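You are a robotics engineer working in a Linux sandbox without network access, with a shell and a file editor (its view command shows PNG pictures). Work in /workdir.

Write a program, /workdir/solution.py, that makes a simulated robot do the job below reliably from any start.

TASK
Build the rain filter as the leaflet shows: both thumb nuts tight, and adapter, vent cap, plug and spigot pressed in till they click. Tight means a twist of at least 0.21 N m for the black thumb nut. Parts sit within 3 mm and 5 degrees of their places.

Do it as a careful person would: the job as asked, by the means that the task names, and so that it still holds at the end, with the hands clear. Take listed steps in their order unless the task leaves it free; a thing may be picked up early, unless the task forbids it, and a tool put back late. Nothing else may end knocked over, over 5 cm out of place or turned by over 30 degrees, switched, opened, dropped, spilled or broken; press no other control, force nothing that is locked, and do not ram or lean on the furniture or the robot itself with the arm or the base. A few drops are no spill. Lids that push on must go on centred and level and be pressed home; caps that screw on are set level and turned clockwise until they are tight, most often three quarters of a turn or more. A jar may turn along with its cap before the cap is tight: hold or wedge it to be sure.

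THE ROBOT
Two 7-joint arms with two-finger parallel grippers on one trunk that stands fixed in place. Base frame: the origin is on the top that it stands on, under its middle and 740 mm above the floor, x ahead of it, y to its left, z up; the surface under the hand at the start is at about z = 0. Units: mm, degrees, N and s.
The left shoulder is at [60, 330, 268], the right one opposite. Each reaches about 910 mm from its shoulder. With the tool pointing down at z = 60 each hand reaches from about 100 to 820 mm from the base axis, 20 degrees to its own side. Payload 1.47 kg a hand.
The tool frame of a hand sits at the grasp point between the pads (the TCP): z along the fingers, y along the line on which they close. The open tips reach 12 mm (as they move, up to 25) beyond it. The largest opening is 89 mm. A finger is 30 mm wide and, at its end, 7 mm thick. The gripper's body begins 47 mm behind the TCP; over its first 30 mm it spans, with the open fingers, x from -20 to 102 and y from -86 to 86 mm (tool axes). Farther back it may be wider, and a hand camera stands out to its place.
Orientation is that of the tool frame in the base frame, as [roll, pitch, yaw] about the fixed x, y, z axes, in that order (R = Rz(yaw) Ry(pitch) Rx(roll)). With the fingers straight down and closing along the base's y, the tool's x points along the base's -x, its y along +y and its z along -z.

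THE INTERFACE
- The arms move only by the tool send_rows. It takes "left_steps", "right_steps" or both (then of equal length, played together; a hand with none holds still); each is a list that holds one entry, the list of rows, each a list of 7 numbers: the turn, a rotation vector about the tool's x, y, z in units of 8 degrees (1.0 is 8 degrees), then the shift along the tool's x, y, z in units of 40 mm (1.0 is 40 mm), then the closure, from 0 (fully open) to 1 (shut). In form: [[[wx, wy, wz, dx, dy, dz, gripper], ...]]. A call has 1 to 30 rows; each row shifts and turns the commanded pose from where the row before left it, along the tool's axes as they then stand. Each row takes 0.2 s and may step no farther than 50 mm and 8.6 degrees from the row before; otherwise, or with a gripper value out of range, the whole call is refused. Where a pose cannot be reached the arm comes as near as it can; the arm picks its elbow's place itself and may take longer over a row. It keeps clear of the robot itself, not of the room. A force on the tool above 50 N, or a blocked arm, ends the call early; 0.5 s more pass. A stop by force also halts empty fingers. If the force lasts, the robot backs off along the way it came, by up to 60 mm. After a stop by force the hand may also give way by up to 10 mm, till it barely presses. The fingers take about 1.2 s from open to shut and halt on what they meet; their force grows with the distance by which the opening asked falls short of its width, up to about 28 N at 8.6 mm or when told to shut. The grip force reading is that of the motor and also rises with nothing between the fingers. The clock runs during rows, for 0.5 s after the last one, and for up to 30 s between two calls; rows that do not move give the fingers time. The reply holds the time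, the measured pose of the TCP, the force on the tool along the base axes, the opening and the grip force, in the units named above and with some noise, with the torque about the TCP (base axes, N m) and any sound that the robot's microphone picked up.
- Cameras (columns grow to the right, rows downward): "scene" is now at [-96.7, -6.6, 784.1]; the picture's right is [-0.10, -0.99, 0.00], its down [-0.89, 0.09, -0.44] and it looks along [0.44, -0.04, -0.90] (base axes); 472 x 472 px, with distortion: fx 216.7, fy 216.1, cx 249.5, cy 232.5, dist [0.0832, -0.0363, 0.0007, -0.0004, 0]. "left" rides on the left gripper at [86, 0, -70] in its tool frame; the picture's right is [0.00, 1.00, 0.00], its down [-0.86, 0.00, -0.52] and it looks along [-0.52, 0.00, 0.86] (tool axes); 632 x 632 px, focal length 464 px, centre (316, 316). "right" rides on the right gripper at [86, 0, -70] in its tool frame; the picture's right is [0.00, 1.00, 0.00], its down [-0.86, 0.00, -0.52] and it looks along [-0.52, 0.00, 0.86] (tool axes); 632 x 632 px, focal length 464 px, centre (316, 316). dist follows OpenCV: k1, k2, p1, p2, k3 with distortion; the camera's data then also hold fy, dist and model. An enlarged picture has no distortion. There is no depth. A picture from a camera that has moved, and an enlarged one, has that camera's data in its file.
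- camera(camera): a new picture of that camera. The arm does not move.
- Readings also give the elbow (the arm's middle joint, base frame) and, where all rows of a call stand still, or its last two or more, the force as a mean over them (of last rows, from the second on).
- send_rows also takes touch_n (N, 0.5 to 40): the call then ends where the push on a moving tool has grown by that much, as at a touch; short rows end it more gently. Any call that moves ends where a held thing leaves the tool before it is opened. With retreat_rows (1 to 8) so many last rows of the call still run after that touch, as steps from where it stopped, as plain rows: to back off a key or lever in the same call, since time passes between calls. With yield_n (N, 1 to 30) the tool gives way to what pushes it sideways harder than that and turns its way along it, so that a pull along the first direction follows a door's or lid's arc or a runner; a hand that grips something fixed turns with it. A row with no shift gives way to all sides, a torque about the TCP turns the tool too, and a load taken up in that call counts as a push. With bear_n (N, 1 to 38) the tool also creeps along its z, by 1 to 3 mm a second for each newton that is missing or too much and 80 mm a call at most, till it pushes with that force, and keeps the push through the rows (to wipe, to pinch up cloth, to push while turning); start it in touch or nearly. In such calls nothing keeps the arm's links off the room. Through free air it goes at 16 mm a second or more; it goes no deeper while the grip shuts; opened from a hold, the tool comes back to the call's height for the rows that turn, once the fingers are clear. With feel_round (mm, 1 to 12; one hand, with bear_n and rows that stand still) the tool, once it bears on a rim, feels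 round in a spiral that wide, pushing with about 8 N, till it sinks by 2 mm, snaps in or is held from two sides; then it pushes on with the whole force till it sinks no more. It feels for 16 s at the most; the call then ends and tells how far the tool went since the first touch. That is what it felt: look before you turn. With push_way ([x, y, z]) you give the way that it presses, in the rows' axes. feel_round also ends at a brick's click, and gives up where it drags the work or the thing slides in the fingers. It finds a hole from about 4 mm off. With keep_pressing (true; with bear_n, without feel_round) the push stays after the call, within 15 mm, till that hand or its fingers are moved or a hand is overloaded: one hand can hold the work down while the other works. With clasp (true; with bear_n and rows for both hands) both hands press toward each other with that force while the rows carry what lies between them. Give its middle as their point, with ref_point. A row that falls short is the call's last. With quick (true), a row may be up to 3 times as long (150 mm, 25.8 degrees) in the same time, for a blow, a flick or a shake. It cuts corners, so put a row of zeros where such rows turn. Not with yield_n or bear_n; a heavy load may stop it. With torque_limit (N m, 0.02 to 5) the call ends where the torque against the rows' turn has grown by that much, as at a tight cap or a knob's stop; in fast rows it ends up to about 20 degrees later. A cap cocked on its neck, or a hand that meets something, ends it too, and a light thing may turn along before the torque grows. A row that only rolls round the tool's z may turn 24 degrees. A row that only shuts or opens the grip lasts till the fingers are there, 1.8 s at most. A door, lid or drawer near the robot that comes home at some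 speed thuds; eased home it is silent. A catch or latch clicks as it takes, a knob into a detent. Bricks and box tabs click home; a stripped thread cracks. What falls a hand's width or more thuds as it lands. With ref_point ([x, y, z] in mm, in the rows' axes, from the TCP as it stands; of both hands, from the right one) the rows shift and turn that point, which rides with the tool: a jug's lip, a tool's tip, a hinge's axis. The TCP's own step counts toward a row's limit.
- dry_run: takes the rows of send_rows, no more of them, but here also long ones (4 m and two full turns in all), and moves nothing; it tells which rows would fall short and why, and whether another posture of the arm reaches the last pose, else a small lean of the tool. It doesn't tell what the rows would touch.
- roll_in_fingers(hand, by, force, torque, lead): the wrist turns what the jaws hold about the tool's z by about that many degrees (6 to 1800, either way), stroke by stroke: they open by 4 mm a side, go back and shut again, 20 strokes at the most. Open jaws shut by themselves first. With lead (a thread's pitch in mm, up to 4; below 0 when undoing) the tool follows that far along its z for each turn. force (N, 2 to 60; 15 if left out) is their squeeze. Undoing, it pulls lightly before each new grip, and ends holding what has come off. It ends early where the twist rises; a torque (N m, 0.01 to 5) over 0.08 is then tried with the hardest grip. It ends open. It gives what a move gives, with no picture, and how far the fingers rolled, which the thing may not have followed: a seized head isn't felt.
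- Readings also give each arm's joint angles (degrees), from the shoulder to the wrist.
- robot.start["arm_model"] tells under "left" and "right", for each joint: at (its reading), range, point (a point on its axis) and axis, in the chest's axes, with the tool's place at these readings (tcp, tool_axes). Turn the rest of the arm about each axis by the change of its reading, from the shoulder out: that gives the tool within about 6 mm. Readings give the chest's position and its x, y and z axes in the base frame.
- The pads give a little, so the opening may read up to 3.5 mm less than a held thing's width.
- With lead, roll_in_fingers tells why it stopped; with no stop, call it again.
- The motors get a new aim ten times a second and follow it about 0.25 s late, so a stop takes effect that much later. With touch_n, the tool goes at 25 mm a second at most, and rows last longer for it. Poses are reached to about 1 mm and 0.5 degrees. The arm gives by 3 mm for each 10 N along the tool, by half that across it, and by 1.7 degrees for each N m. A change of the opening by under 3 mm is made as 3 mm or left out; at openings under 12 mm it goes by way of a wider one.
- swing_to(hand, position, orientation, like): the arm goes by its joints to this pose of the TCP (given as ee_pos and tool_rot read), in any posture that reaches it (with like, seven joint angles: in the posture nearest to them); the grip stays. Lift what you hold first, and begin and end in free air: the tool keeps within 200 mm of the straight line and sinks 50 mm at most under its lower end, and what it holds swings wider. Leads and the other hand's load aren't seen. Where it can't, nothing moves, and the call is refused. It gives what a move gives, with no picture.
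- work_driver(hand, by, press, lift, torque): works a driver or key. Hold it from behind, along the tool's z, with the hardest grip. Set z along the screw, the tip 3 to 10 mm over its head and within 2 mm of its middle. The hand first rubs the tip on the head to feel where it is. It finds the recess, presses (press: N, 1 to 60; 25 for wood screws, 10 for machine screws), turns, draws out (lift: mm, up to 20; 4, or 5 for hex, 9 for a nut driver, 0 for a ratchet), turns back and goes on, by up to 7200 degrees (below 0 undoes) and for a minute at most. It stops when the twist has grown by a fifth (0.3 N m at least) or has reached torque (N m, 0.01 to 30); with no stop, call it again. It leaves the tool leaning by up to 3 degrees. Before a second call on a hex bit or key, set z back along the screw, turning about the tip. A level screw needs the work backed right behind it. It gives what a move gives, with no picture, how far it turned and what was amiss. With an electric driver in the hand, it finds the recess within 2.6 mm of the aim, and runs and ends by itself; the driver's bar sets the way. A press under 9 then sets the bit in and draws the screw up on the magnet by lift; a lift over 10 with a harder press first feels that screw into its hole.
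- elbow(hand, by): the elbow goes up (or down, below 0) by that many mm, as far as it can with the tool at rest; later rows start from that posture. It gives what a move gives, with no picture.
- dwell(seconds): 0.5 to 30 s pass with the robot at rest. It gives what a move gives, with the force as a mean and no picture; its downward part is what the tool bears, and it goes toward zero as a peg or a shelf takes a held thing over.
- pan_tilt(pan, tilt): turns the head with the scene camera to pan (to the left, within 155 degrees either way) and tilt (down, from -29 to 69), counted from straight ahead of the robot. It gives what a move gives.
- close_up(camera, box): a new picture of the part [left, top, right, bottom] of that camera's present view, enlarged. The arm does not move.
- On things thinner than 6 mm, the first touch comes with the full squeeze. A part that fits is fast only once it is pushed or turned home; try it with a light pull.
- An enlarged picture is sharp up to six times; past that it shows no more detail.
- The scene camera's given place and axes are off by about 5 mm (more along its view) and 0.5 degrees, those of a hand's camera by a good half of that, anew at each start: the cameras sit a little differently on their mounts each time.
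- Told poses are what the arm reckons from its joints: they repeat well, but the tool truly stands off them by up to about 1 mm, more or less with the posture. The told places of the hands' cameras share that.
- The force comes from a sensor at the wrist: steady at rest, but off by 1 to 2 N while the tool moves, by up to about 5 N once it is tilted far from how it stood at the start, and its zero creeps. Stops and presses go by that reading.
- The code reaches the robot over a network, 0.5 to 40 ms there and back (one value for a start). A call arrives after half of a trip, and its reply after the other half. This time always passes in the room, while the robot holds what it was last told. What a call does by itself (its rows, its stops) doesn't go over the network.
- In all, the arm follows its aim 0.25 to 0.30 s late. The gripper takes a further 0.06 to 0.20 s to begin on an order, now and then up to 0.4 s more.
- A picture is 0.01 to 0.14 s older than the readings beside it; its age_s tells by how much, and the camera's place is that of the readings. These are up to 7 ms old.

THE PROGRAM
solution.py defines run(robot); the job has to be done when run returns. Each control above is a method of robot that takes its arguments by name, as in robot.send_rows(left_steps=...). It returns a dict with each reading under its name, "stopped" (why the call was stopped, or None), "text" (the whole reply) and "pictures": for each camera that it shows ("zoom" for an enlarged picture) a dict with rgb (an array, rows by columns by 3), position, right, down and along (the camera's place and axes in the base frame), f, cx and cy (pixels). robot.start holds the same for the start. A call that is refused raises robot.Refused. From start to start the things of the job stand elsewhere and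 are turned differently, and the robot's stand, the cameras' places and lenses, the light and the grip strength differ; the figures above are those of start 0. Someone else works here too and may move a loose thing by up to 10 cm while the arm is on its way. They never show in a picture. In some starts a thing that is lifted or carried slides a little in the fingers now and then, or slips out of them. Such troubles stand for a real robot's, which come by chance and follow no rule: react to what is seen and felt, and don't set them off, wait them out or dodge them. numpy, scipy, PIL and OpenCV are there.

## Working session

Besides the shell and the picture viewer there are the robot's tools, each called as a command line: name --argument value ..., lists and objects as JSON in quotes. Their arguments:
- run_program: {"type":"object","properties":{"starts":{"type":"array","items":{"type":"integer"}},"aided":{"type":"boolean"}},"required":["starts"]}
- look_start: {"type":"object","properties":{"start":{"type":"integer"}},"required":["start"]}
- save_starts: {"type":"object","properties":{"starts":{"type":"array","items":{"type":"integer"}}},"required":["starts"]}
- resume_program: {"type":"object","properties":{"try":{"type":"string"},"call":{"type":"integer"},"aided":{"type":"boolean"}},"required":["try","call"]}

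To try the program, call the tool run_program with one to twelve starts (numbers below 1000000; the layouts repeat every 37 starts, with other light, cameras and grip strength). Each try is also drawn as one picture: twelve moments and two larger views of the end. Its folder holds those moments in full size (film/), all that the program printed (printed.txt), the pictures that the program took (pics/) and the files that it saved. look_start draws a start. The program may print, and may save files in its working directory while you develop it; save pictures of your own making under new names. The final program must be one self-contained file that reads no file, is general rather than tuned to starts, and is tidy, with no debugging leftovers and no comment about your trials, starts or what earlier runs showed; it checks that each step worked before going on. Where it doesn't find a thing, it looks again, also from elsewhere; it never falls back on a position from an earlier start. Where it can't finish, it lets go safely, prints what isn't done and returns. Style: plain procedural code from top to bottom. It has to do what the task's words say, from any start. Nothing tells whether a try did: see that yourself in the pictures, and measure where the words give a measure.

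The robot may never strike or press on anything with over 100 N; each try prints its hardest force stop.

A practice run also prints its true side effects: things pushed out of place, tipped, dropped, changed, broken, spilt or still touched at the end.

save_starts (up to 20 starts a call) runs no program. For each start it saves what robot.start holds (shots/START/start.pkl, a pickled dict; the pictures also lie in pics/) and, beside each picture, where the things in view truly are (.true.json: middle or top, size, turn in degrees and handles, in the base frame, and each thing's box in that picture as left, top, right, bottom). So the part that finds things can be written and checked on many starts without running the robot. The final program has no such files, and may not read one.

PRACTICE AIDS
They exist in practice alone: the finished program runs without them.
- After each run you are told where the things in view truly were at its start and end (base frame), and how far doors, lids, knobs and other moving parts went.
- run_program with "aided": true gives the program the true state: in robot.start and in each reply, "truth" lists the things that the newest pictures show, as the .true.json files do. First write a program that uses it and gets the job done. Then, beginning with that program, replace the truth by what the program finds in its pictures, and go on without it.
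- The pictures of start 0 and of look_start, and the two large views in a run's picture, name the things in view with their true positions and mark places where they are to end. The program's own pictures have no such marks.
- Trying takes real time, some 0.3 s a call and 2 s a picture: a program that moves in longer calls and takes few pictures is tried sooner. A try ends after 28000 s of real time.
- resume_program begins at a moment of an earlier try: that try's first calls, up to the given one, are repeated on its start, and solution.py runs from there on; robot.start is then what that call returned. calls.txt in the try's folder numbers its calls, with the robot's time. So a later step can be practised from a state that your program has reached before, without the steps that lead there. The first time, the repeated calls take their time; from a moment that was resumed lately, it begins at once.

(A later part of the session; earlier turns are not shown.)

```bash
cd /workdir && cat src/d_moves.py src/e_grips.py
```

```text
# ---------------------------------------------------------------- moving an arm

HANDS = ("left", "right")
OPEN = 88.8
STILL = [0.0] * 6
HARDEST_PUSH = 47.0
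BODY_POINTS = skin(HAND_BODY, 14)


class Trouble(Exception):
    """A step did not work."""


def call(job, control, **arguments):
    """Call the robot, and note its readings and whether something has clicked in and not popped out again."""
    try:
        reply = getattr(job.robot, control)(**arguments)
    except job.robot.Refused as refusal:
        raise Trouble(f"{control} was refused: {refusal}")
    job.now = job.now if control == "camera" else reply
    heard = str(reply.get("heard"))
    job.clicked = (job.clicked or "snap" in heard) and "pop" not in heard
    return reply


def tool(job, hand):
    return read_pose(job.now, hand)


def posture(job, hand):
    return np.array(job.now[hand + "_joint angles"], float)


def width(job, hand):
    return job.now[hand + "_grip_width"]


def force(job, hand):
    return np.array(job.now.get(hand + "_mean force", job.now[hand + "_force"]), float)


def other(hand):
    return HANDS[hand == "left"]


def room(job, without=()):
    """The shape of everything that stands about."""
    return BENCH + TRUNK + [solid for name, pose in job.places.items() if name not in without
                            for solid in placed(SHAPES[name], pose)]


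def arm_shape(job, hand, angles):
    arm = job.arms[hand]
    balls = [ball(radius + 22, frame(place)) for radius, place in zip(arm["ball_radius"], link_balls(arm, angles)[0])]
    return balls + placed(finger_shape(OPEN) + HAND_BODY, tool_poses(arm, angles)[0])


def hand_points(opening, step):
    return np.vstack([skin(finger_shape(opening), step), BODY_POINTS])


def link_room(arm, angles, obstacles):
    """How far the links stay from the obstacles, and the hand from the robot itself, in each posture."""
    balls, moving = link_balls(arm, angles), arm["ball_link"] > 0
    inner = arm["ball_link"] < 3
    hull = carry_each(tool_poses(arm, angles), HULL_PLACES)
    own = np.linalg.norm(hull[:, :, None] - balls[:, None, inner], axis=-1) - arm["ball_radius"][inner]
    return np.min([clearance(obstacles, balls[:, moving], arm["ball_radius"][moving]),
                   (own.min(2) - HULL_RADII).min(1) - 10, clearance(ARM_BASES, hull, HULL_RADII)], 0)


def least_room(job):
    """The room that the arm needs; more for a part that is not yet held, as it may come to sit a little off."""
    return 4.0 if job.held else 6.0


def reach(job, hand, poses, obstacles):
    """For each tool pose, the posture and its cost (infinite where there is none)."""
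    arm = job.arms[hand]
    seeds = first_angles(arm, poses)
    seeds = np.vstack([seeds, seeds + (-45, -30, 45, 30, 0, 0, 0), seeds + (45, -30, -45, 30, 0, 0, 0)])
    pulls = np.repeat([[0.15], [0.0], [0.0]], len(poses), 0)
    angles, arrived = solve_angles(arm, np.tile(poses, (3, 1, 1)), seeds, pulls)
    cost = np.full(len(angles), np.inf)
    if arrived.any():
        free = link_room(arm, angles[arrived], obstacles)
        cost[arrived] = np.where(free > least_room(job), awkwardness(arm, angles[arrived]) + (30 - free) / 10, np.inf)
    best = cost.reshape(3, -1).argmin(0) * len(poses) + np.arange(len(poses))
    return angles[best], cost[best]


def follow(job, hand, angles, poses):
    """The postures in which the arm passes through these poses from these angles on, or None."""
    postures = []
    for pose in poses:
        angles, arrived = solve_angles(job.arms[hand], pose[None], np.atleast_2d(angles), pull=0, rounds=25)
        if not arrived[0]:
            return None
        postures.append(angles[0])
    return np.array(postures)


def shortest_way(stops, open_way, blocked):
    """The shortest chain of stops from the first to the second whose legs are all open; or None."""
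    lengths, tested = np.linalg.norm((stops[:, None] - stops) * JOINT_WEIGHT, axis=2) + 12, set()
    for a, b in blocked:
        lengths[a, b] = lengths[b, a] = 0
    for attempt in range(1500):
        before, order = dijkstra(lengths, indices=1, return_predecessors=True)[1], [0]
        while before[order[-1]] >= 0:
            order.append(before[order[-1]])
        if len(order) == 1:
            return None
        for a, b in set(zip(order, order[1:])) - tested:
            if not open_way(stops[a], stops[b]):
                lengths[a, b] = lengths[b, a] = 0
                blocked.append((a, b))
                break
            tested.add((a, b))
        else:
            return stops[order]


def route(job, goal):
    """Postures that lead the working arm clear of everything to the goal posture, if need be the way it came."""
    hand = job.working
    arm, ends = job.arms[hand], np.array([posture(job, hand), goal])
    obstacles = room(job) + arm_shape(job, other(hand), posture(job, other(hand)))
    points = hand_points(width(job, hand), 10)
    if job.held:
        points = np.vstack([points, carry(job.held.pose, skin(SHAPES[job.held.name], 10))])

    def room_at(angles):
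        hand_room = clearance(obstacles, carry_each(tool_poses(arm, angles), points))
        return np.minimum(link_room(arm, angles, obstacles), hand_room)

    at_ends, end_poses = room_at(ends), tool_poses(arm, ends)

    def free(angles):
        return room_at(angles) >= np.minimum(18, (at_ends - 1.5 + 0.4 * np.abs(angles[:, None] - ends).max(2)).min(1))

    def open_way(a, b):
        path = np.linspace(a, b, int(np.abs((b - a) * JOINT_WEIGHT).max() / 1.5) + 2)
        return free(path[::5]).all() and free(path).all()

    if open_way(*ends):
        return ends
    near = [shift(z=height) @ end_poses for height in (35, 70, 130, 220)]
    near += [end_poses @ shift(z=-back) for back in (40, 90)]
    pairs = [solve_angles(arm, poses, ends, pull=0.05)[0] for poses in near]
    pairs += [ends * (1, 0, 0, 0, 0, 0, 1) + PARKED * (0, 1, 1, 1, 1, 1, 0)]
    plain, stops, blocked = np.vstack(pairs + [pair.mean(0) for pair in pairs] + job.trails[hand][-8:]), ends, []
    for scatter in (0, 4, 7, 10, 14):
        more = np.clip(plain + job.chance.normal(0, scatter, plain.shape) / JOINT_WEIGHT, *(arm["range"].T * 0.97))
        stops = np.vstack([stops, more[free(more)]])
        if (way := shortest_way(stops, open_way, blocked)) is not None:
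            return way
    raise Trouble(f"no free way for the {hand} arm")


def swing(job, angles):
    """Swing the working arm straight to a posture; where the robot declines, lead the tool along the same way."""
    hand = job.working
    *between, pose = tool_poses(job.arms[hand], np.linspace(posture(job, hand), angles, 5)[1:])
    try:
        reply = call(job, "swing_to", hand=hand, position=pose[:3, 3].tolist(), like=angles.tolist(),
                     orientation=Rotation.from_matrix(pose[:3, :3]).as_euler("xyz", degrees=True).tolist())
    except Trouble:
        for stop in [*between, pose]:
            glide(job, stop)
    else:
        if reply["stopped"]:
            raise Trouble(f"the {hand} arm was stopped: {reply['stopped']}")


def travel(job, goal):
    """Bring the working arm through free air to a posture."""
    stops, job.way_back = route(job, goal), None
    job.trails[job.working] += list(stops[:-1])
    for begin, end in zip(stops, stops[1:]):
        legs = np.abs((end - begin) / (55, 45, 55, 55, 90, 70, 150)).max()
        for angles in np.linspace(begin, end, int(np.ceil(legs)) + 1)[1:] if legs > 0.005 else []:
            swing(job, angles)


def park(job, hand):
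    job.working = hand
    if np.abs(posture(job, hand) - PARKED).max() > 8:
        travel(job, PARKED)


def work_with(job, hand):
    park(job, other(hand))
    job.working = hand


def send(job, rows, **options):
    """Send the working hand rows of a turn (degrees) and a shift (mm), which may end with a new opening (mm);
    tell whether something stopped them."""
    hand, steps = job.working, []
    for row in rows:
        job.openings[hand] = float(np.clip(row[6], 0, OPEN)) if len(row) > 6 else job.openings[hand]
        steps.append([*(np.array(row[:6], float) / (8, 8, 8, 40, 40, 40)).tolist(), 1 - job.openings[hand] / OPEN])
    return bool(call(job, "send_rows", **{hand + "_steps": [steps]}, **options)["stopped"])


def rows_to(begin, end, step):
    """Rows that take the tool along a straight line."""
    twist, way = turn_of(inverse(begin) @ end), end[:3, 3] - begin[:3, 3]
    count = int(min(28, max(np.linalg.norm(way) / step, np.linalg.norm(twist) / 6) + 1))
    return [[*twist / count, *(begin @ turn(*twist * k / count))[:3, :3].T @ way / count] for k in range(count)]


def nudge(job, way):
    """Shift the tool a little along the base's axes, and let it come to rest."""
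    return send(job, [[0, 0, 0, *tool(job, job.working)[:3, :3].T @ way], STILL, STILL])


def glide(job, pose, within=2.0):
    """Move the tool straight through free air to a pose, and correct until it is there."""
    for attempt in range(5):
        left_over = inverse(tool(job, job.working)) @ pose
        off = max(np.linalg.norm(left_over[:3, 3]), np.linalg.norm(turn_of(left_over)))
        if off < (within if attempt < 4 else 2.0):
            return
        rows = np.array(rows_to(tool(job, job.working), pose, 20.0)) * (1.0 if off > 1.5 else 0.6)
        if attempt < 4 and send(job, [*rows, STILL]) and (job.held or "left the tool" not in job.now["stopped"]):
            raise Trouble("the hand was stopped: " + job.now["stopped"])
    raise Trouble("the hand fell short")


def feel_toward(job, pose, touch=5.0, step=3.0):
    """Move the tool slowly toward a pose till it touches something; give how far it stays short."""
    begin = tool(job, job.working)
    send(job, rows_to(begin, pose, step), touch_n=touch)
    return (pose[:3, 3] - tool(job, job.working)[:3, 3]) @ unit(pose[:3, 3] - begin[:3, 3])


def force_at_rest(job):
    send(job, [STILL] * 3)
    return force(job, job.working)


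def ease(job, wanted):
    """Give way till the force on the tool is about as wanted."""
    for attempt in range(8):
        load = force(job, job.working) - wanted
        if np.linalg.norm(load) < 3.5:
            break
        nudge(job, load * 0.3)


def push_home(job, way, unloaded, furthest):
    """Push harder and harder, giving way to the sides, till something clicks or the tool has gone too far."""
    begin = tool(job, job.working)
    for stroke in range(30):
        load = force(job, job.working) - unloaded
        push = -load @ way
        if job.clicked or push > HARDEST_PUSH or (tool(job, job.working) - begin)[:3, 3] @ way > furthest:
            break
        if nudge(job, way * np.clip((HARDEST_PUSH + 1 - push) / 4, 0.8, 3.0) + (load + push * way) * 0.2):
            break


def set_grip(job, opening):
    send(job, [[*STILL, opening]])


# ---------------------------------------------------------------- choosing a grip

def spins(count):
    return np.array([turn(z=360 * k / count) for k in range(count)])


def both_ways(*leans):
    return sorted({side * lean for lean in leans for side in (-1, 1)})


def grips_at(height, span, leans, depths, sides=(0,), across=turn(), cost=0.0, upright=0.0):
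    """Grips on a point of a part's axis. The tool leans about the closing line; the point lies a depth
    behind the finger tips and a little to one side of their middle."""
    point = shift(z=height) @ across @ turn(x=180)
    return [SimpleNamespace(span=span, pose=point @ turn(y=lean) @ shift(side, 0, depth - tip_reach(span)),
                            cost=cost + abs(abs(lean) - upright) / 12 + rank * 0.8 + abs(side) / 3)
            for lean in leans for rank, depth in enumerate(depths) for side in sides]


def end_grips(low, high):
    """Grips on the two ends of a part that lies on its side."""
    return grips_at((low + high) / 2, high - low, (0,), (6, 3), SIDES, turn(x=90), cost=8)


def presses_at(height, opening, leans, spin=0.0, upright=0.0):
    """Ways to set the finger tips, or their leading edges, 5 mm off a part's face at this height."""
    point = shift(z=height + 5) @ turn(z=spin) @ turn(x=180)
    return [SimpleNamespace(span=opening, cost=abs(abs(lean) - upright) / 10,
                            pose=point @ turn(y=lean) @ shift(14.5 * np.sign(lean), 0, -tip_reach(opening)))
            for lean in leans]


LEANS, SIDES = both_ways(0, 12, 25, 38, 50, 65, 80, 90, 102), both_ways(0, 7)
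FROM_BELOW = both_ways(115, 130, 145, 160)  # leans for a part that is upside down
STOPPER_GRIPS = grips_at(20, 26, both_ways(45, 60, 70, 80, 90, 100, 115), (8, 5, 2), upright=80)
# On the barb, with the fingers' edges just behind the spigot's shoulder, so that they can push it.
BARB = 14.0
BARB_GRIPS = [grip for lean, depths in ((90, (8, 5)), (80, (3,)), (70, (1,)), (60, (-3,))) for side in (-1, 1)
              for grip in grips_at(23.5, BARB, (side * lean,), depths, (side * 15.3,), cost=-5, upright=90)]
# By the faces, best at the middle of the top edge, else round the rim; or, when it lies flat, by its long edges.
RIM_POINTS = [shift(39 * x, 0, 31 * z) @ turn(y=np.degrees(np.arctan2(x, z)))
              for x in (-1, 0, 1) for z in (-1, 0, 1) if x or z]
PLATE_GRIPS = (grips_at(62, 6, both_ways(0, 12, 25, 38), (8,))
               + [grip for point in RIM_POINTS
                  for grip in grips_at(36, 6, both_ways(0, 25, 50), (11, 4), both_ways(0, 12), point, cost=6)]
               + [grip for lean, depth in ((12, -1.6), (25, -5.3)) for way in (-90, 90)
                  for grip in grips_at(36, 72, (-lean, lean), (depth,), SIDES, turn(x=way), cost=12)])
GRIPS = {
    "basket": grips_at(64, 56, LEANS, (9, 4)) + grips_at(6, 49.5, FROM_BELOW, (9,)),
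    "ball": grips_at(0, 36, (0,), (4,), SIDES),
    **dict.fromkeys(SLOTS, PLATE_GRIPS),
    "lid": [grip for way in (-90, 90) for grip in grips_at(16, 12, both_ways(0, 12, 25), (9, 4), across=turn(z=way))],
    **dict.fromkeys(NUTS, grips_at(10, NUT_WIDTH, LEANS, (6, 3, 0), SIDES)
                    + grips_at(6, NUT_WIDTH, FROM_BELOW, (3,), SIDES) + end_grips(0, 16)),
    "adapter": (grips_at(33, 57.8, LEANS, (11, 5)) + grips_at(33, 80.6, LEANS, (11,), across=turn(z=90), cost=3)
                + [grip for way in (0, 90) for grip in grips_at(4, 49, FROM_BELOW, (3,), SIDES, turn(z=way))]),
    "vent cap": (grips_at(9, 24, LEANS, (5, 2, -1), SIDES) + grips_at(5, 24, FROM_BELOW, (2,), (-4, 4))
                 + end_grips(0, 19)),
    "plug": STOPPER_GRIPS + grips_at(6, 26, FROM_BELOW, (3,), (-4, 4)) + end_grips(-13, 22),
    "spigot": BARB_GRIPS + STOPPER_GRIPS + end_grips(-13, 41),
}
PRESSES = {"adapter": presses_at(23, 42, (0,), 90),
           "vent cap": presses_at(19, 0, both_ways(0, 20, 40)),
           "plug": presses_at(22, 0, both_ways(40, 55, 70, 82), upright=70),
           "spigot": presses_at(22, 16, both_ways(55, 70, 82), upright=70)}
DRAGS = [grip for spin in range(0, 360, 45) for grip in presses_at(0, 0, (0, 25), spin)]
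SYMMETRY = {name: spins(2) if name in SLOTS or name == "adapter" else spins(24) for name in GRIPS}
SYMMETRY["lid"] = spins(1)
SYMMETRY["ball"] = np.array([spin @ turn(x=x, y=y) for spin in spins(24)
                             for x, y in [(0, y) for y in both_ways(0, 8, 16, 30)] + [(x, 0) for x in both_ways(10)]])
HOVER, LIFT = 60.0, 70.0


def hand_options(job, name, pose, grip, obstacles, slacks, way_out):
    """The tool poses at which this grip fits on a part at a pose, the widest safe opening for each, and their costs."""
    poses = pose @ SYMMETRY[name] @ grip.pose
    poses = poses[poses[:, 2, 2] < -0.12]
    if not len(poses):
        return poses, np.zeros(0), np.zeros(0)
    margin, opening = np.full(len(poses), -np.inf), np.zeros(len(poses))
    floor, others = obstacles[:1], obstacles[1:]
    shut = carry_each(poses, hand_points(grip.span, 4))
    fits = np.flatnonzero((clearance(floor, shut, enough=8) > 1) & (clearance(others, shut, enough=8) > 1))
    for slack in slacks if len(fits) else []:
        wide = min(grip.span + slack, OPEN)
        points = hand_points(wide, 4)
        way_in = np.vstack([points, points[::3] - (0, 0, 20), points[::3] - (0, 0, 45)])
        free = clearance(others, carry_each(poses[fits], way_in), enough=8)
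        free = np.minimum(free, clearance(others, shut[fits, ::2] + way_out, enough=8))
        free = np.minimum(free, (wide - grip.span) / 2 + 1 if slack else 8)
        better = free > margin[fits] + 0.3
        margin[fits[better]], opening[fits[better]] = free[better], wide
    failed = np.zeros(len(poses))
    for failure in job.failures:
        failed += np.abs((poses - failure)[:, :3] * (15, 15, 15, 0.2)).max((1, 2)) < 2
    keep = (margin > 0.7) & (failed < 3)
    poses, opening, margin, failed = poses[keep], opening[keep], margin[keep], failed[keep]
    tilt = angle_from_up(-poses[:, :3, 2])
    sight_lines = np.hstack([carry_each(poses, np.linspace((0, 0, 15), (86, 0, -100), 30)),
                             carry_each(poses, np.linspace((0, 0, 15), (86, 0, -70), 30)) + 2 * way_out])
    blind = clearance(others, sight_lines, enough=8) < 2 if len(poses) else 0
    return poses, opening, 8 / (margin + 0.5) + (tilt / 35) ** 2 + 5 * blind + 4 * failed


def best_option(job, hand, options, obstacles, way_out):
    """The cheapest of these options that the arm can reach and leave again, both backward and by the motions in
    way_out; or None."""
    poses, openings, costs = options
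    obstacles = obstacles + arm_shape(job, other(hand), PARKED)
    for first in range(0, len(poses), 48):
        order = np.argsort(costs)[first:first + 48]
        angles, arm_costs = reach(job, hand, poses[order], obstacles)
        totals = costs[order] + arm_costs + np.abs(angles[:, 6]) / 200
        found = []
        for k in np.argsort(totals)[:min(6, np.isfinite(totals).sum())]:
            if found and min(option.cost for option in found) < totals[k] + 0.5:
                break
            pose = poses[order[k]]
            backed = follow(job, hand, angles[k], [pose @ shift(z=-back) for back in (HOVER / 2, HOVER)])
            lifted = follow(job, hand, angles[k], [motion @ pose for motion in way_out])
            if backed is None or lifted is None:
                continue
            free = link_room(job.arms[hand], np.vstack([angles[k], backed, lifted]), obstacles).min()
            passed = np.array([pose, pose @ shift(z=-HOVER), way_out[-1] @ pose, shift(z=50) @ way_out[-1] @ pose])
            if free > least_room(job) and clearance(obstacles, carry_each(passed, BODY_POINTS), enough=5).min() > 3:
                found.append(SimpleNamespace(hand=hand, pose=pose, opening=openings[order[k]], backed=backed[-1],
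                                             angles=angles[k], lifted=lifted[-1],
                                             cost=totals[k] + max(10 - free, 0) + (hand != job.working) * 0.4))
        if found:
            return min(found, key=lambda option: option.cost)
    return None


def takes_of(job, name, pose, grips=None):
    """Each grip that takes a part from a pose, the plainest first, with the best option of each hand."""
    obstacles, known = room(job, without=[name]), room(job, without=[name, "verge"])
    for grip in sorted(GRIPS[name] if grips is None else grips, key=lambda grip: grip.cost):
        options = hand_options(job, name, pose, grip, known, (22.0, 13.0, 7.0), 40 * UP)
        for hand in HANDS:
            if take := best_option(job, hand, options, obstacles, [shift(z=LIFT / 2), shift(z=LIFT)]):
                yield grip, take


def backing(place, way, back, slant):
    """The motion that draws a part back from its place against the way in. With a slant, it swings aside as it
    comes out, and the hand rolls up a little."""
    pivot, swung = frame(place[:3, 3] + 4 * way), slant * np.sqrt(back / 17)
    return pivot @ turn(z=swung) @ turn(*-0.3 * swung * way) @ inverse(pivot) @ frame(-way * back)


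def plan_put(job, hand, name, grip, goal):
    """The best option for bringing a part in this grip to a goal; or None. The spigot can be pushed home by its
    barb only; where that leaves the hand no room before the port, it goes in on a slant."""
    pushed_in = name == "spigot" and goal.seat
    if pushed_in and grip.span != BARB:
        return None
    obstacles = room(job, without=[name])
    options = hand_options(job, name, goal.pose, grip, obstacles, (12.0, 6.0), -goal.way * goal.lead / 2)
    for slant in (0, -33, 33) if pushed_in else (0,):
        way_out = [backing(goal.pose, goal.way, goal.lead * part, slant) for part in (0.3, 0.6, 1)]
        if option := best_option(job, hand, options, obstacles, way_out):
            option.slant = slant
            return option


def plan_move(job, name, takes, goal):
    """The best of these ways to take a part that also brings it to a goal; or None."""
    best = None
    for grip, take in takes:
        if best and best.cost < grip.cost + 3.5:
            break
        put = plan_put(job, take.hand, name, grip, goal)
        if put and (not best or grip.cost + take.cost + put.cost < best.cost):
            best = SimpleNamespace(grip=grip, take=take, cost=grip.cost + take.cost + put.cost)
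    return best


def plan_reach(job, name, pose, grips, slacks, way_out):
    """The best hand and grip for working on a part that stays where it is."""
    obstacles, found = room(job, without=[name]), []
    for grip in grips:
        options = hand_options(job, name, pose, grip, obstacles, slacks, way_out)
        found += [(option.cost + grip.cost, option, grip) for hand in HANDS
                  if (option := best_option(job, hand, options, obstacles, [frame(way_out)]))]
    if not found:
        raise Trouble("no hand reaches it")
    return min(found, key=lambda each: each[0])[1:]
```

```bash
cd /workdir && cat src/i_steps.py
```

```text
# ---------------------------------------------------------------- taking and placing a part

BALL_DROP, STANDOFF = 19.0, 7.0
PUT_TRIES = 4


def seat_of(job, name):
    """The goal at which a part is let go in its place. The ball drops the last bit into its ring."""
    depth, lead = SEATS[name][2:]
    pose = place_of(job, name) @ shift(z=BALL_DROP * (name == "ball"))
    return SimpleNamespace(pose=pose, way=-pose[:3, 2], depth=depth, lead=lead, seat=True)


def change(name, before, after):
    """How far a part's middle has moved between two poses, and by how many degrees it has turned."""
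    return (np.linalg.norm(carry(after, MIDDLES[name]) - carry(before, MIDDLES[name])),
            np.linalg.norm(turn_of(inverse(before) @ after)) * (name != "ball"))


def approach(job, option):
    """Bring a hand, opened as far as needed, to where it hovers before a pose."""
    work_with(job, option.hand)
    if width(job, option.hand) > option.opening + 3:
        set_grip(job, option.opening)
    job.tried = option.pose
    travel(job, option.backed)
    job.way_back = option.pose @ shift(z=-HOVER)
    set_grip(job, option.opening)


def withdraw(job):
    """Back the hand straight out of its work."""
    job.way_back = tool(job, job.working) @ shift(z=-HOVER)
    glide(job, job.way_back)


def forget(job, name, place):
    job.places.pop(name, None)
    job.last_seen[name] = place


def check_place(job, name, pictures):
    """Look again at a part that is about to be taken; it has to be about where it was."""
    before = job.places[name]
    if not best_pictures(job, name, pictures, before):
        return
    if not find_part(job, name, pictures):
        job.misses[name].append(before[:3, 3])
        forget(job, name, before[:3, 3])
        raise Trouble("it is not where it was")
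    moved, turned = change(name, before, job.places[name])
    if moved > 5 or turned > 8:
        raise Trouble("it lies otherwise than it seemed to")


def holding(job):
    return abs(width(job, job.working) - job.held.span) < 3.5


def take(job, name, plan):
    """Pick a part up."""
    hand, grip, pictures = plan.take.hand, plan.grip, []
    approach(job, plan.take)
    job.places[name] = plan.take.pose @ inverse(grip.pose)
    for back in (HOVER, 25):
        glide(job, job.places[name] @ grip.pose @ shift(z=-back), 0.7)
        pictures.append(look(job))
        check_place(job, name, pictures)
    aim = job.places[name] @ grip.pose
    glide(job, aim @ shift(z=-25), 0.4)
    if feel_toward(job, aim) > 3.5:
        raise Trouble("the fingers met something on the way to it")
    set_grip(job, grip.span - 9)
    if abs(width(job, hand) - grip.span) > 3.5:
        set_grip(job, plan.take.opening)
        job.misses[name].append(job.places[name][:3, 3])
        raise Trouble("the fingers did not close on it")
    at = tool(job, hand)
    centred = at @ frame((inverse(at) @ aim)[:3, 3] * (1, 0, 1)) @ inverse(grip.pose)
    ahead = unit(np.cross(at[:3, 1], UP))
    axes = np.transpose([ahead, at[:3, 1], np.cross(ahead, at[:3, 1])])
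    pose, score = match(job, name, [look(job)], centred, (1.5, 0.1, 0.3, 0.1, 1.5, 0.1), axes)
    pose = pose if score > LIKELY else centred
    job.held = SimpleNamespace(name=name, span=grip.span, pose=inverse(at) @ pose, home=pose, tries=0)
    forget(job, name, at[:3, 3])
    job.way_back = shift(z=LIFT) @ at
    glide(job, job.way_back)


def check_hold(job, picture):
    """See whether the held part has slid down or swung in the fingers, and note where it now sits."""
    held, at = job.held, tool(job, job.working)
    if not holding(job):
        raise Trouble("it has left the fingers")
    before, pad = at @ held.pose, at @ shift(z=tip_reach(held.span) - 8)
    down = -unit(UP - at[2, 1] * at[:3, 1])
    pose, score = match(job, held.name, [picture], before, (0.2, 0.25, 0.2, 0.15, 0.3, 0.15), at[:3, :3])
    slides = [(slide, 0) for slide in (0, 3, 6, 9, 12, 15)]
    swings = [(slide, lean) for slide in (-3, 3, 9) for lean in both_ways(6, 12, 20)]
    for changes in (slides, swings):
        for slide, lean in changes if score < (0.7 if changes is slides else SURE) else []:
            start = frame(down * slide) @ pad @ turn(y=lean) @ inverse(pad) @ before
            slid, slid_score = match(job, held.name, [picture], start, (1, 0.25, 1, 0.15, 2, 0.15), at[:3, :3])
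            if slid_score - 0.08 > max(score, LIKELY):
                pose, score = slid, slid_score - 0.08
    pose = pose if score > LIKELY else before
    held.pose = inverse(at) @ pose
    moved, turned = change(held.name, before, pose)
    if moved > 3 or turned > 4:
        raise Trouble("it has slid in the fingers")


def check_housing(job, picture):
    """Fit the housing, with all that is in it, to a close picture. Their noted places follow by a part of the
    difference; give the rest, which holds for the hand that took the picture."""
    names, housing = ["housing", *job.seated], job.places["housing"]
    near = frame(picture.eye[:3, 3] + picture.eye[:3, 2] * 150)
    shape = [solid for name in names for solid in placed(SHAPES[name], inverse(near) @ job.places[name])]
    pose, share = fit([(picture, shape, hiders(job, picture, *names))], near, (0.8, 0.8, 0.25, 0.05, 0.05, 0.15), 12)
    difference = pose @ inverse(near) if share > 0.25 else frame()
    off = inverse(housing) @ difference @ housing
    followed = housing @ shift(*off[:2, 3] / 4) @ turn(z=turn_of(off)[2] / 4) @ inverse(housing)
    job.places.update({name: followed @ job.places[name] for name in names})
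    return difference @ inverse(followed)


def insert(job, goal, end):
    """Move the held part slowly to where it rests, with the tool at end; where it meets a rim, feel for the way in."""
    name = job.held.name
    deep = 10 if not goal.seat else 1.8 if name in NUTS else max(3.5, goal.depth / 5)
    for side in (0, 1.2, -1.2, 2.4, -2.4, 3.6, -3.6) if name in SLOTS else ():
        aside = frame(goal.pose[:3, 0] * side) @ end
        glide(job, frame(-goal.way * (goal.depth + STANDOFF)) @ aside, 0.5)
        if feel_toward(job, frame(-goal.way * (goal.depth - 10)) @ aside, 3.0, 1.8) < 2:
            end = aside
            break
    beyond = 0 if name == "ball" and goal.seat else 4
    short = feel_toward(job, frame(goal.way * beyond) @ end) - beyond
    if short > deep and goal.seat and name not in SLOTS and holding(job):
        send(job, [STILL] * 3, bear_n=8, feel_round=3, push_way=(tool(job, job.working)[:3, :3].T @ goal.way).tolist())
        short = (end - tool(job, job.working))[:3, 3] @ goal.way
    return short < deep


def put(job, goal):
    """Bring the held part to a goal, push it home there if it can click, and let go."""
    held, hand = job.held, job.working
    held.tries += 1
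    option = plan_put(job, hand, held.name, held_grip(job), goal)
    if not option:
        held.tries += PUT_TRIES
        raise Trouble("this grip does not suit its place")
    place, job.tried = option.pose @ held.pose, option.pose
    spin = inverse(goal.pose) @ place
    travel(job, option.lifted)

    def tool_at(back):
        return backing(place, goal.way, back, option.slant) @ place @ inverse(held.pose)

    job.way_back = tool_at(goal.lead)
    for back in (goal.lead, goal.depth + STANDOFF):
        glide(job, tool_at(back), 0.7)
        picture = look(job)
        check_hold(job, picture)
        if goal.seat:
            place = check_housing(job, picture) @ seat_of(job, held.name).pose @ spin
    glide(job, tool_at(goal.depth + STANDOFF), 0.4)
    unloaded = force_at_rest(job)
    for back in (12, 8, 5, 2) if option.slant else ():
        if feel_toward(job, tool_at(back), 10.0, 2.0) > 2.5:
            raise Trouble("it does not go in")
    arrived, pushed = insert(job, goal, tool_at(0)), goal.seat and held.name in PRESSES
    if arrived and pushed:
        push_home(job, goal.way, unloaded, 8.0 if held.name == "spigot" else 4.0)
    ease(job, unloaded - goal.way * 3 * pushed)
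    if holding(job) and not (job.clicked and pushed or arrived and not (pushed and held.name == "spigot")):
        raise Trouble("it does not go in")
    set_grip(job, option.opening)
    job.held, job.places[held.name] = None, place_of(job, held.name) @ spin if goal.seat else place
    job.seated += [held.name] if goal.seat else []
    withdraw(job)


def held_grip(job):
    return SimpleNamespace(pose=inverse(job.held.pose), span=job.held.span)


def resting_goal(name, pose):
    depth = 25 if name in SLOTS else 8
    return SimpleNamespace(pose=pose, way=-UP, depth=depth, lead=depth + 30, seat=False)


def as_it_is(name, pose, rise=0.0):
    """Ways for a part to rest on the bench, or hang just over it, tipped as it is at a pose."""
    return [shift(z=rise) @ rest for rest in resting(name, frame(axes=pose[:3, :3]), 6)]


def free_places(job, name, ways):
    """Goals on the bench near the housing, with room round them, where a part can be set down in these ways."""
    spots = carry(job.places["housing"], [(x, y, 0) for x in range(-160, 241, 20) for y in range(-400, 361, 20)])
    things = room(job, without=[name])[len(BENCH):]
    spots = spots[distance(things, spots + 10 * UP) > np.ptp(SKINS[name], axis=0).max() / 2 + 35]
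    chosen = []
    for spot in sorted(spots, key=lambda spot: np.linalg.norm(spot - (330, 0, 0))):
        if all(np.linalg.norm(spot - earlier) > 90 for earlier in chosen):
            chosen.append(spot)
    return [resting_goal(name, frame(spot) @ rest) for spot in chosen[:4]
            for rests in ways for rest in rests[::max(len(rests) // 5, 1)]]


def plan_fetch(job, name):
    """The next move that gets a part toward its seat: which part to take and how, and where to set it down if not
    in the seat; or None. It may first have to lie better, or a neighbour may have to go."""
    seat = seat_of(job, name)
    if plan := plan_move(job, name, takes_of(job, name, job.places[name]), seat):
        return name, plan, None
    takes = list(takes_of(job, name, job.places[name]))
    goals = free_places(job, name, RESTS[name]) if takes else []
    suiting = [grip for grip in GRIPS[name] if any(plan_put(job, hand, name, grip, seat) for hand in HANDS)]
    for goal in goals:
        onward = plan_move(job, name, takes_of(job, name, goal.pose, suiting), seat)
        if onward and (plan := plan_move(job, name, takes, goal)):
            return name, plan, goal
    gaps = {near: clearance(placed(SHAPES[near], job.places[near]), carry(job.places[name], SKINS[name]), enough=50)
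            for near in SEATS if near in job.places and near not in (name, "lid", *job.seated)}
    for near in sorted((near for near in gaps if gaps[near] < 50), key=gaps.get):
        its_takes = list(takes_of(job, near, job.places[near]))
        for goal in free_places(job, near, [as_it_is(near, job.places[near])]):
            if plan := plan_move(job, near, its_takes, goal):
                return near, plan, goal
    for goal in job.chance.permutation(goals):
        if plan := plan_move(job, name, takes, goal):
            return name, plan, goal
    return None


def drag(job, name):
    """Draw a part a little way toward more room, with the shut fingers on top of it."""
    points, things = carry(job.places[name], SKINS[name]), room(job, without=[name])[len(BENCH):]
    ways = spins(12)[:, :3, 0] * 40
    crowding = [np.exp(-distance(things, [points + way / 2, points + way]) / 10).mean() for way in ways]
    way = job.chance.choice(ways[np.argsort(crowding)[:3]])
    top = points[points[:, 2] > points[:, 2].max() - 3].mean(0)
    try:
        option, grip = plan_reach(job, name, frame(top), DRAGS, (0.0,), way)
        approach(job, option)
        glide(job, option.pose)
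        feel_toward(job, shift(z=-15) @ option.pose)
        at = tool(job, job.working)
        send(job, rows_to(at, frame(way) @ at, 4.0), bear_n=6, yield_n=12, push_way=(-at[2, :3]).tolist())
        withdraw(job)
    finally:
        forget(job, name, top + way / 2)


def fell_into_seat(job, name):
    """Tell whether a part is found lying in its seat, and note it if so."""
    seat = place_of(job, name)
    moved, turned = min((change(name, job.places[name], seat @ spin) for spin in SYMMETRY[name]), key=sum)
    if moved < 3 and turned < 9:
        job.places[name] = seat
        job.seated.append(name)
    return name in job.seated


def fetch(job, name):
    """Get a part into a hand, in a grip that suits its seat."""
    for attempt in range(4):
        if name not in job.places:
            search(job, name)
            if fell_into_seat(job, name):
                return
        if not (move := plan_fetch(job, name)):
            drag(job, name)
            continue
        part, plan, better_place = move
        take(job, part, plan)
        if not better_place:
            return
        put(job, better_place)
    raise Trouble("no grip suits its place")


def set_down(job):
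    """Put the held part back where it was, unless that is on the housing, or on a free place of the bench."""
    name, pose = job.held.name, tool(job, job.working) @ job.held.pose
    ways = RESTS[name], [as_it_is(name, pose)], [as_it_is(name, pose, 15)]
    goals = [goal for each in ways for goal in free_places(job, name, each)]
    if clearance(placed(HOUSING, job.places["housing"]), carry(job.held.home, SKINS[name])) > 3:
        goals.insert(0, resting_goal(name, job.held.home))
    for goal in goals:
        if plan_put(job, job.working, name, held_grip(job), goal):
            return put(job, goal)
    raise Trouble("there is no place to set it down")


def check_seat(job, name):
    """See that a part sits in its seat; in doubt, look from other sides too."""
    spot = job.places[name][:3, 3]
    for bearing in (None, 180, 60):
        for picture in [look(job)] if bearing is None else view(job, spot, 260, tilt=20, bearing=bearing):
            off = check_housing(job, picture)
            seat = off @ job.places[name]
            pose, score = match(job, name, [picture], seat, (1, 1, 1, 1, 1, 1))
            moved, turned = change(name, seat, pose)
            if score > 0.25 and moved < 2.5 and turned < 4:
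                job.places[name] = inverse(off) @ (pose if name == "lid" else seat)
                return
    job.seated.remove(name)
    forget(job, name, spot)
    raise Trouble("it does not sit in its place")


# ---------------------------------------------------------------- pressing and screwing

def hover_over(job, name, option, grip):
    """Bring a hand close before a seated part, corrected by a picture; give the tool's pose for the grip."""
    job.places[name] = option.pose @ inverse(grip.pose)
    approach(job, option)
    glide(job, job.places[name] @ grip.pose @ shift(z=-30), 0.7)
    ready = check_housing(job, look(job)) @ job.places[name] @ grip.pose
    glide(job, ready @ shift(z=-30), 0.4)
    if feel_toward(job, ready) > 2:
        raise Trouble("the fingers met something on the way to it")
    return ready


def press(job, name):
    """Press a part home with the finger tips, till it clicks."""
    way = seat_of(job, name).way
    ready = hover_over(job, name, *plan_reach(job, name, job.places[name], PRESSES[name], (0.0,), -3 * way))
    unloaded = force_at_rest(job)
    feel_toward(job, frame(way * 9) @ ready)
    push_home(job, way, unloaded, 5.0)
    ease(job, unloaded)
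    glide(job, ready)
    withdraw(job)
    if not job.clicked:
        raise Trouble("it did not click")


NUT_GRIP, NUT_FREE, TIGHT = 20.0, 38.0, 0.26


def roll_rows(angle, down=0.0, step=23.9):
    count = int(abs(angle) / step) + 1
    return [[0, 0, angle / count, 0, 0, down / count]] * count


def roll_range(job, option):
    """The widest range of clockwise wrist angles through which the hand can roll freely at an option."""
    arm, rolls = job.arms[option.hand], np.arange(-120, 121, 10)
    angles = np.c_[np.tile(option.angles[:6], (len(rolls), 1)), rolls * arm["clockwise"]]
    obstacles = room(job, without=NUTS) + arm_shape(job, other(option.hand), PARKED)
    hand_room = clearance(obstacles, carry_each(tool_poses(arm, angles), BODY_POINTS))
    free = np.minimum(link_room(arm, angles, obstacles), hand_room) > 5
    runs = ndimage.label(free)[0]
    if not free.any():
        raise Trouble("the hand has no room to turn it")
    widest = rolls[runs == np.bincount(runs[free]).argmax()]
    return widest[0], widest[-1]


def screw(job, name):
    """Run a thumb nut down its stud, stroke by stroke, and tighten it."""
    grips = grips_at(10, NUT_WIDTH, (0,), (4,))
    option, grip = plan_reach(job, name, job.places[name], grips, (NUT_FREE - NUT_WIDTH,), 10 * UP)
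    hand, (first, last) = option.hand, roll_range(job, option)
    hover_over(job, name, option, grip)
    lowest = (seat_of(job, name).pose @ shift(z=-NUT_TRAVEL) @ grip.pose)[2, 3]

    def wrist():
        return posture(job, hand)[6] * job.arms[hand]["clockwise"]

    def regrip(opening):
        if send(job, [[*STILL, NUT_FREE]] + roll_rows(first - wrist()) + [STILL, [*STILL, opening]]):
            raise Trouble("the hand was stopped: " + job.now["stopped"])

    turned = 0.0
    while turned < 360 * (NUT_TRAVEL / NUT_PITCH + 3):
        regrip(NUT_GRIP)
        begin = wrist()
        down = min((last - begin) / 360 * NUT_PITCH, max(tool(job, hand)[2, 3] - lowest, 0))
        stopped = send(job, [[0, 0, 0, 0, 0, 0.8]] + roll_rows(last - begin, down), torque_limit=0.15)
        turned += wrist() - begin
        if stopped and turned > 360 * (NUT_TRAVEL / NUT_PITCH - 1.5):
            break
        send(job, [[0, 0, 0, 0, 0, -0.8, NUT_FREE]])
    firm = 0
    for attempt in range(4):
        regrip(0)
        twists = []
        while wrist() < last - 12 and sum(twist > TIGHT for twist in twists) < 4 and len(twists) < 14:
            send(job, roll_rows(8, step=3))
            twists.append(job.now[hand + "_ft_torque"][2])
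        firm += max(twists, default=0) > TIGHT
        if firm == 2:
            break
    set_grip(job, NUT_FREE)
    withdraw(job)
    job.places[name] = job.places[name] @ shift(z=lowest - (job.places[name] @ grip.pose)[2, 3])
    if not firm:
        raise Trouble("it did not get tight")


# ---------------------------------------------------------------- the job

def recover(job):
    """After trouble, note a part that has left the fingers and bring the hand back to free air."""
    hand = job.working
    job.failures += [job.tried] if job.tried is not None else []
    job.tried = None
    try:
        if job.held and not holding(job):
            forget(job, job.held.name, tool(job, hand)[:3, 3])
            job.held = None
            send(job, [STILL] * 5)
        if not job.held and job.now[hand + "_grasp_force"] > 10 and width(job, hand) > 3:
            set_grip(job, width(job, hand) + 8)
        if job.way_back is not None:
            glide(job, job.way_back)
    except Trouble as trouble:
        print("backing off:", trouble)


def mount(job, name):
    """Put one part in its place and make it fast, trying again after trouble."""
    job.clicked = False
    for attempt in range(14):
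        try:
            if name not in job.seated:
                if job.held and (job.held.name != name or job.held.tries >= PUT_TRIES):
                    set_down(job)
                if not job.held:
                    fetch(job, name)
                if job.held:
                    put(job, seat_of(job, name))
            if name in PRESSES and job.clicked:
                return
            check_seat(job, name)
            if name in PRESSES:
                press(job, name)
            if name in NUTS:
                screw(job, name)
                check_seat(job, name)
            return
        except Trouble as trouble:
            print(f"{name}: {trouble}")
            recover(job)
    raise Trouble(f"the {name} could not be fitted")


def let_go(job):
    """End with empty hands, clear of the filter."""
    for attempt in range(8):
        try:
            if job.held:
                set_down(job)
            for hand in (job.working, other(job.working)):
                park(job, hand)
            return
        except Trouble as trouble:
            print("clearing the hands:", trouble)
            recover(job)


def new_job(robot):
    """All that is known as the work goes on."""
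    start = robot.start
    return SimpleNamespace(
        robot=robot, now=start, chance=np.random.default_rng(0),
        arms={hand: describe_arm(start, hand) for hand in HANDS},
        mounts={hand: inverse(read_pose(start, hand)) @ camera_pose(start["pictures"][hand]) for hand in HANDS},
        calibrated=set(),                       # the hands whose camera's mount has been corrected
        working="right",                        # the hand at work; the other one is parked
        openings=dict.fromkeys(HANDS, OPEN),    # as last asked
        trails={hand: [] for hand in HANDS},    # postures that the arms have come through
        way_back=None,                          # the pose in free air to which the working hand can back off
        tried=None, failures=[],                # the tool's pose of the present try, and those of failed ones
        places={},                              # the poses of all things that stand about
        last_seen={},                           # where parts were taken or lost
        misses={name: [] for name in SEATS},    # where parts seemed to be, but were not
        held=None, seated=[], clicked=False)


def run(robot):
    job, to_do = new_job(robot), list(SEATS)
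    try:
        survey(job)
        while to_do:
            mount(job, to_do[0])
            to_do.pop(0)
    except Trouble as trouble:
        print("giving up:", trouble)
    let_go(job)
    print("not done: " + ", ".join(to_do) if to_do else "the rain filter is built")
```

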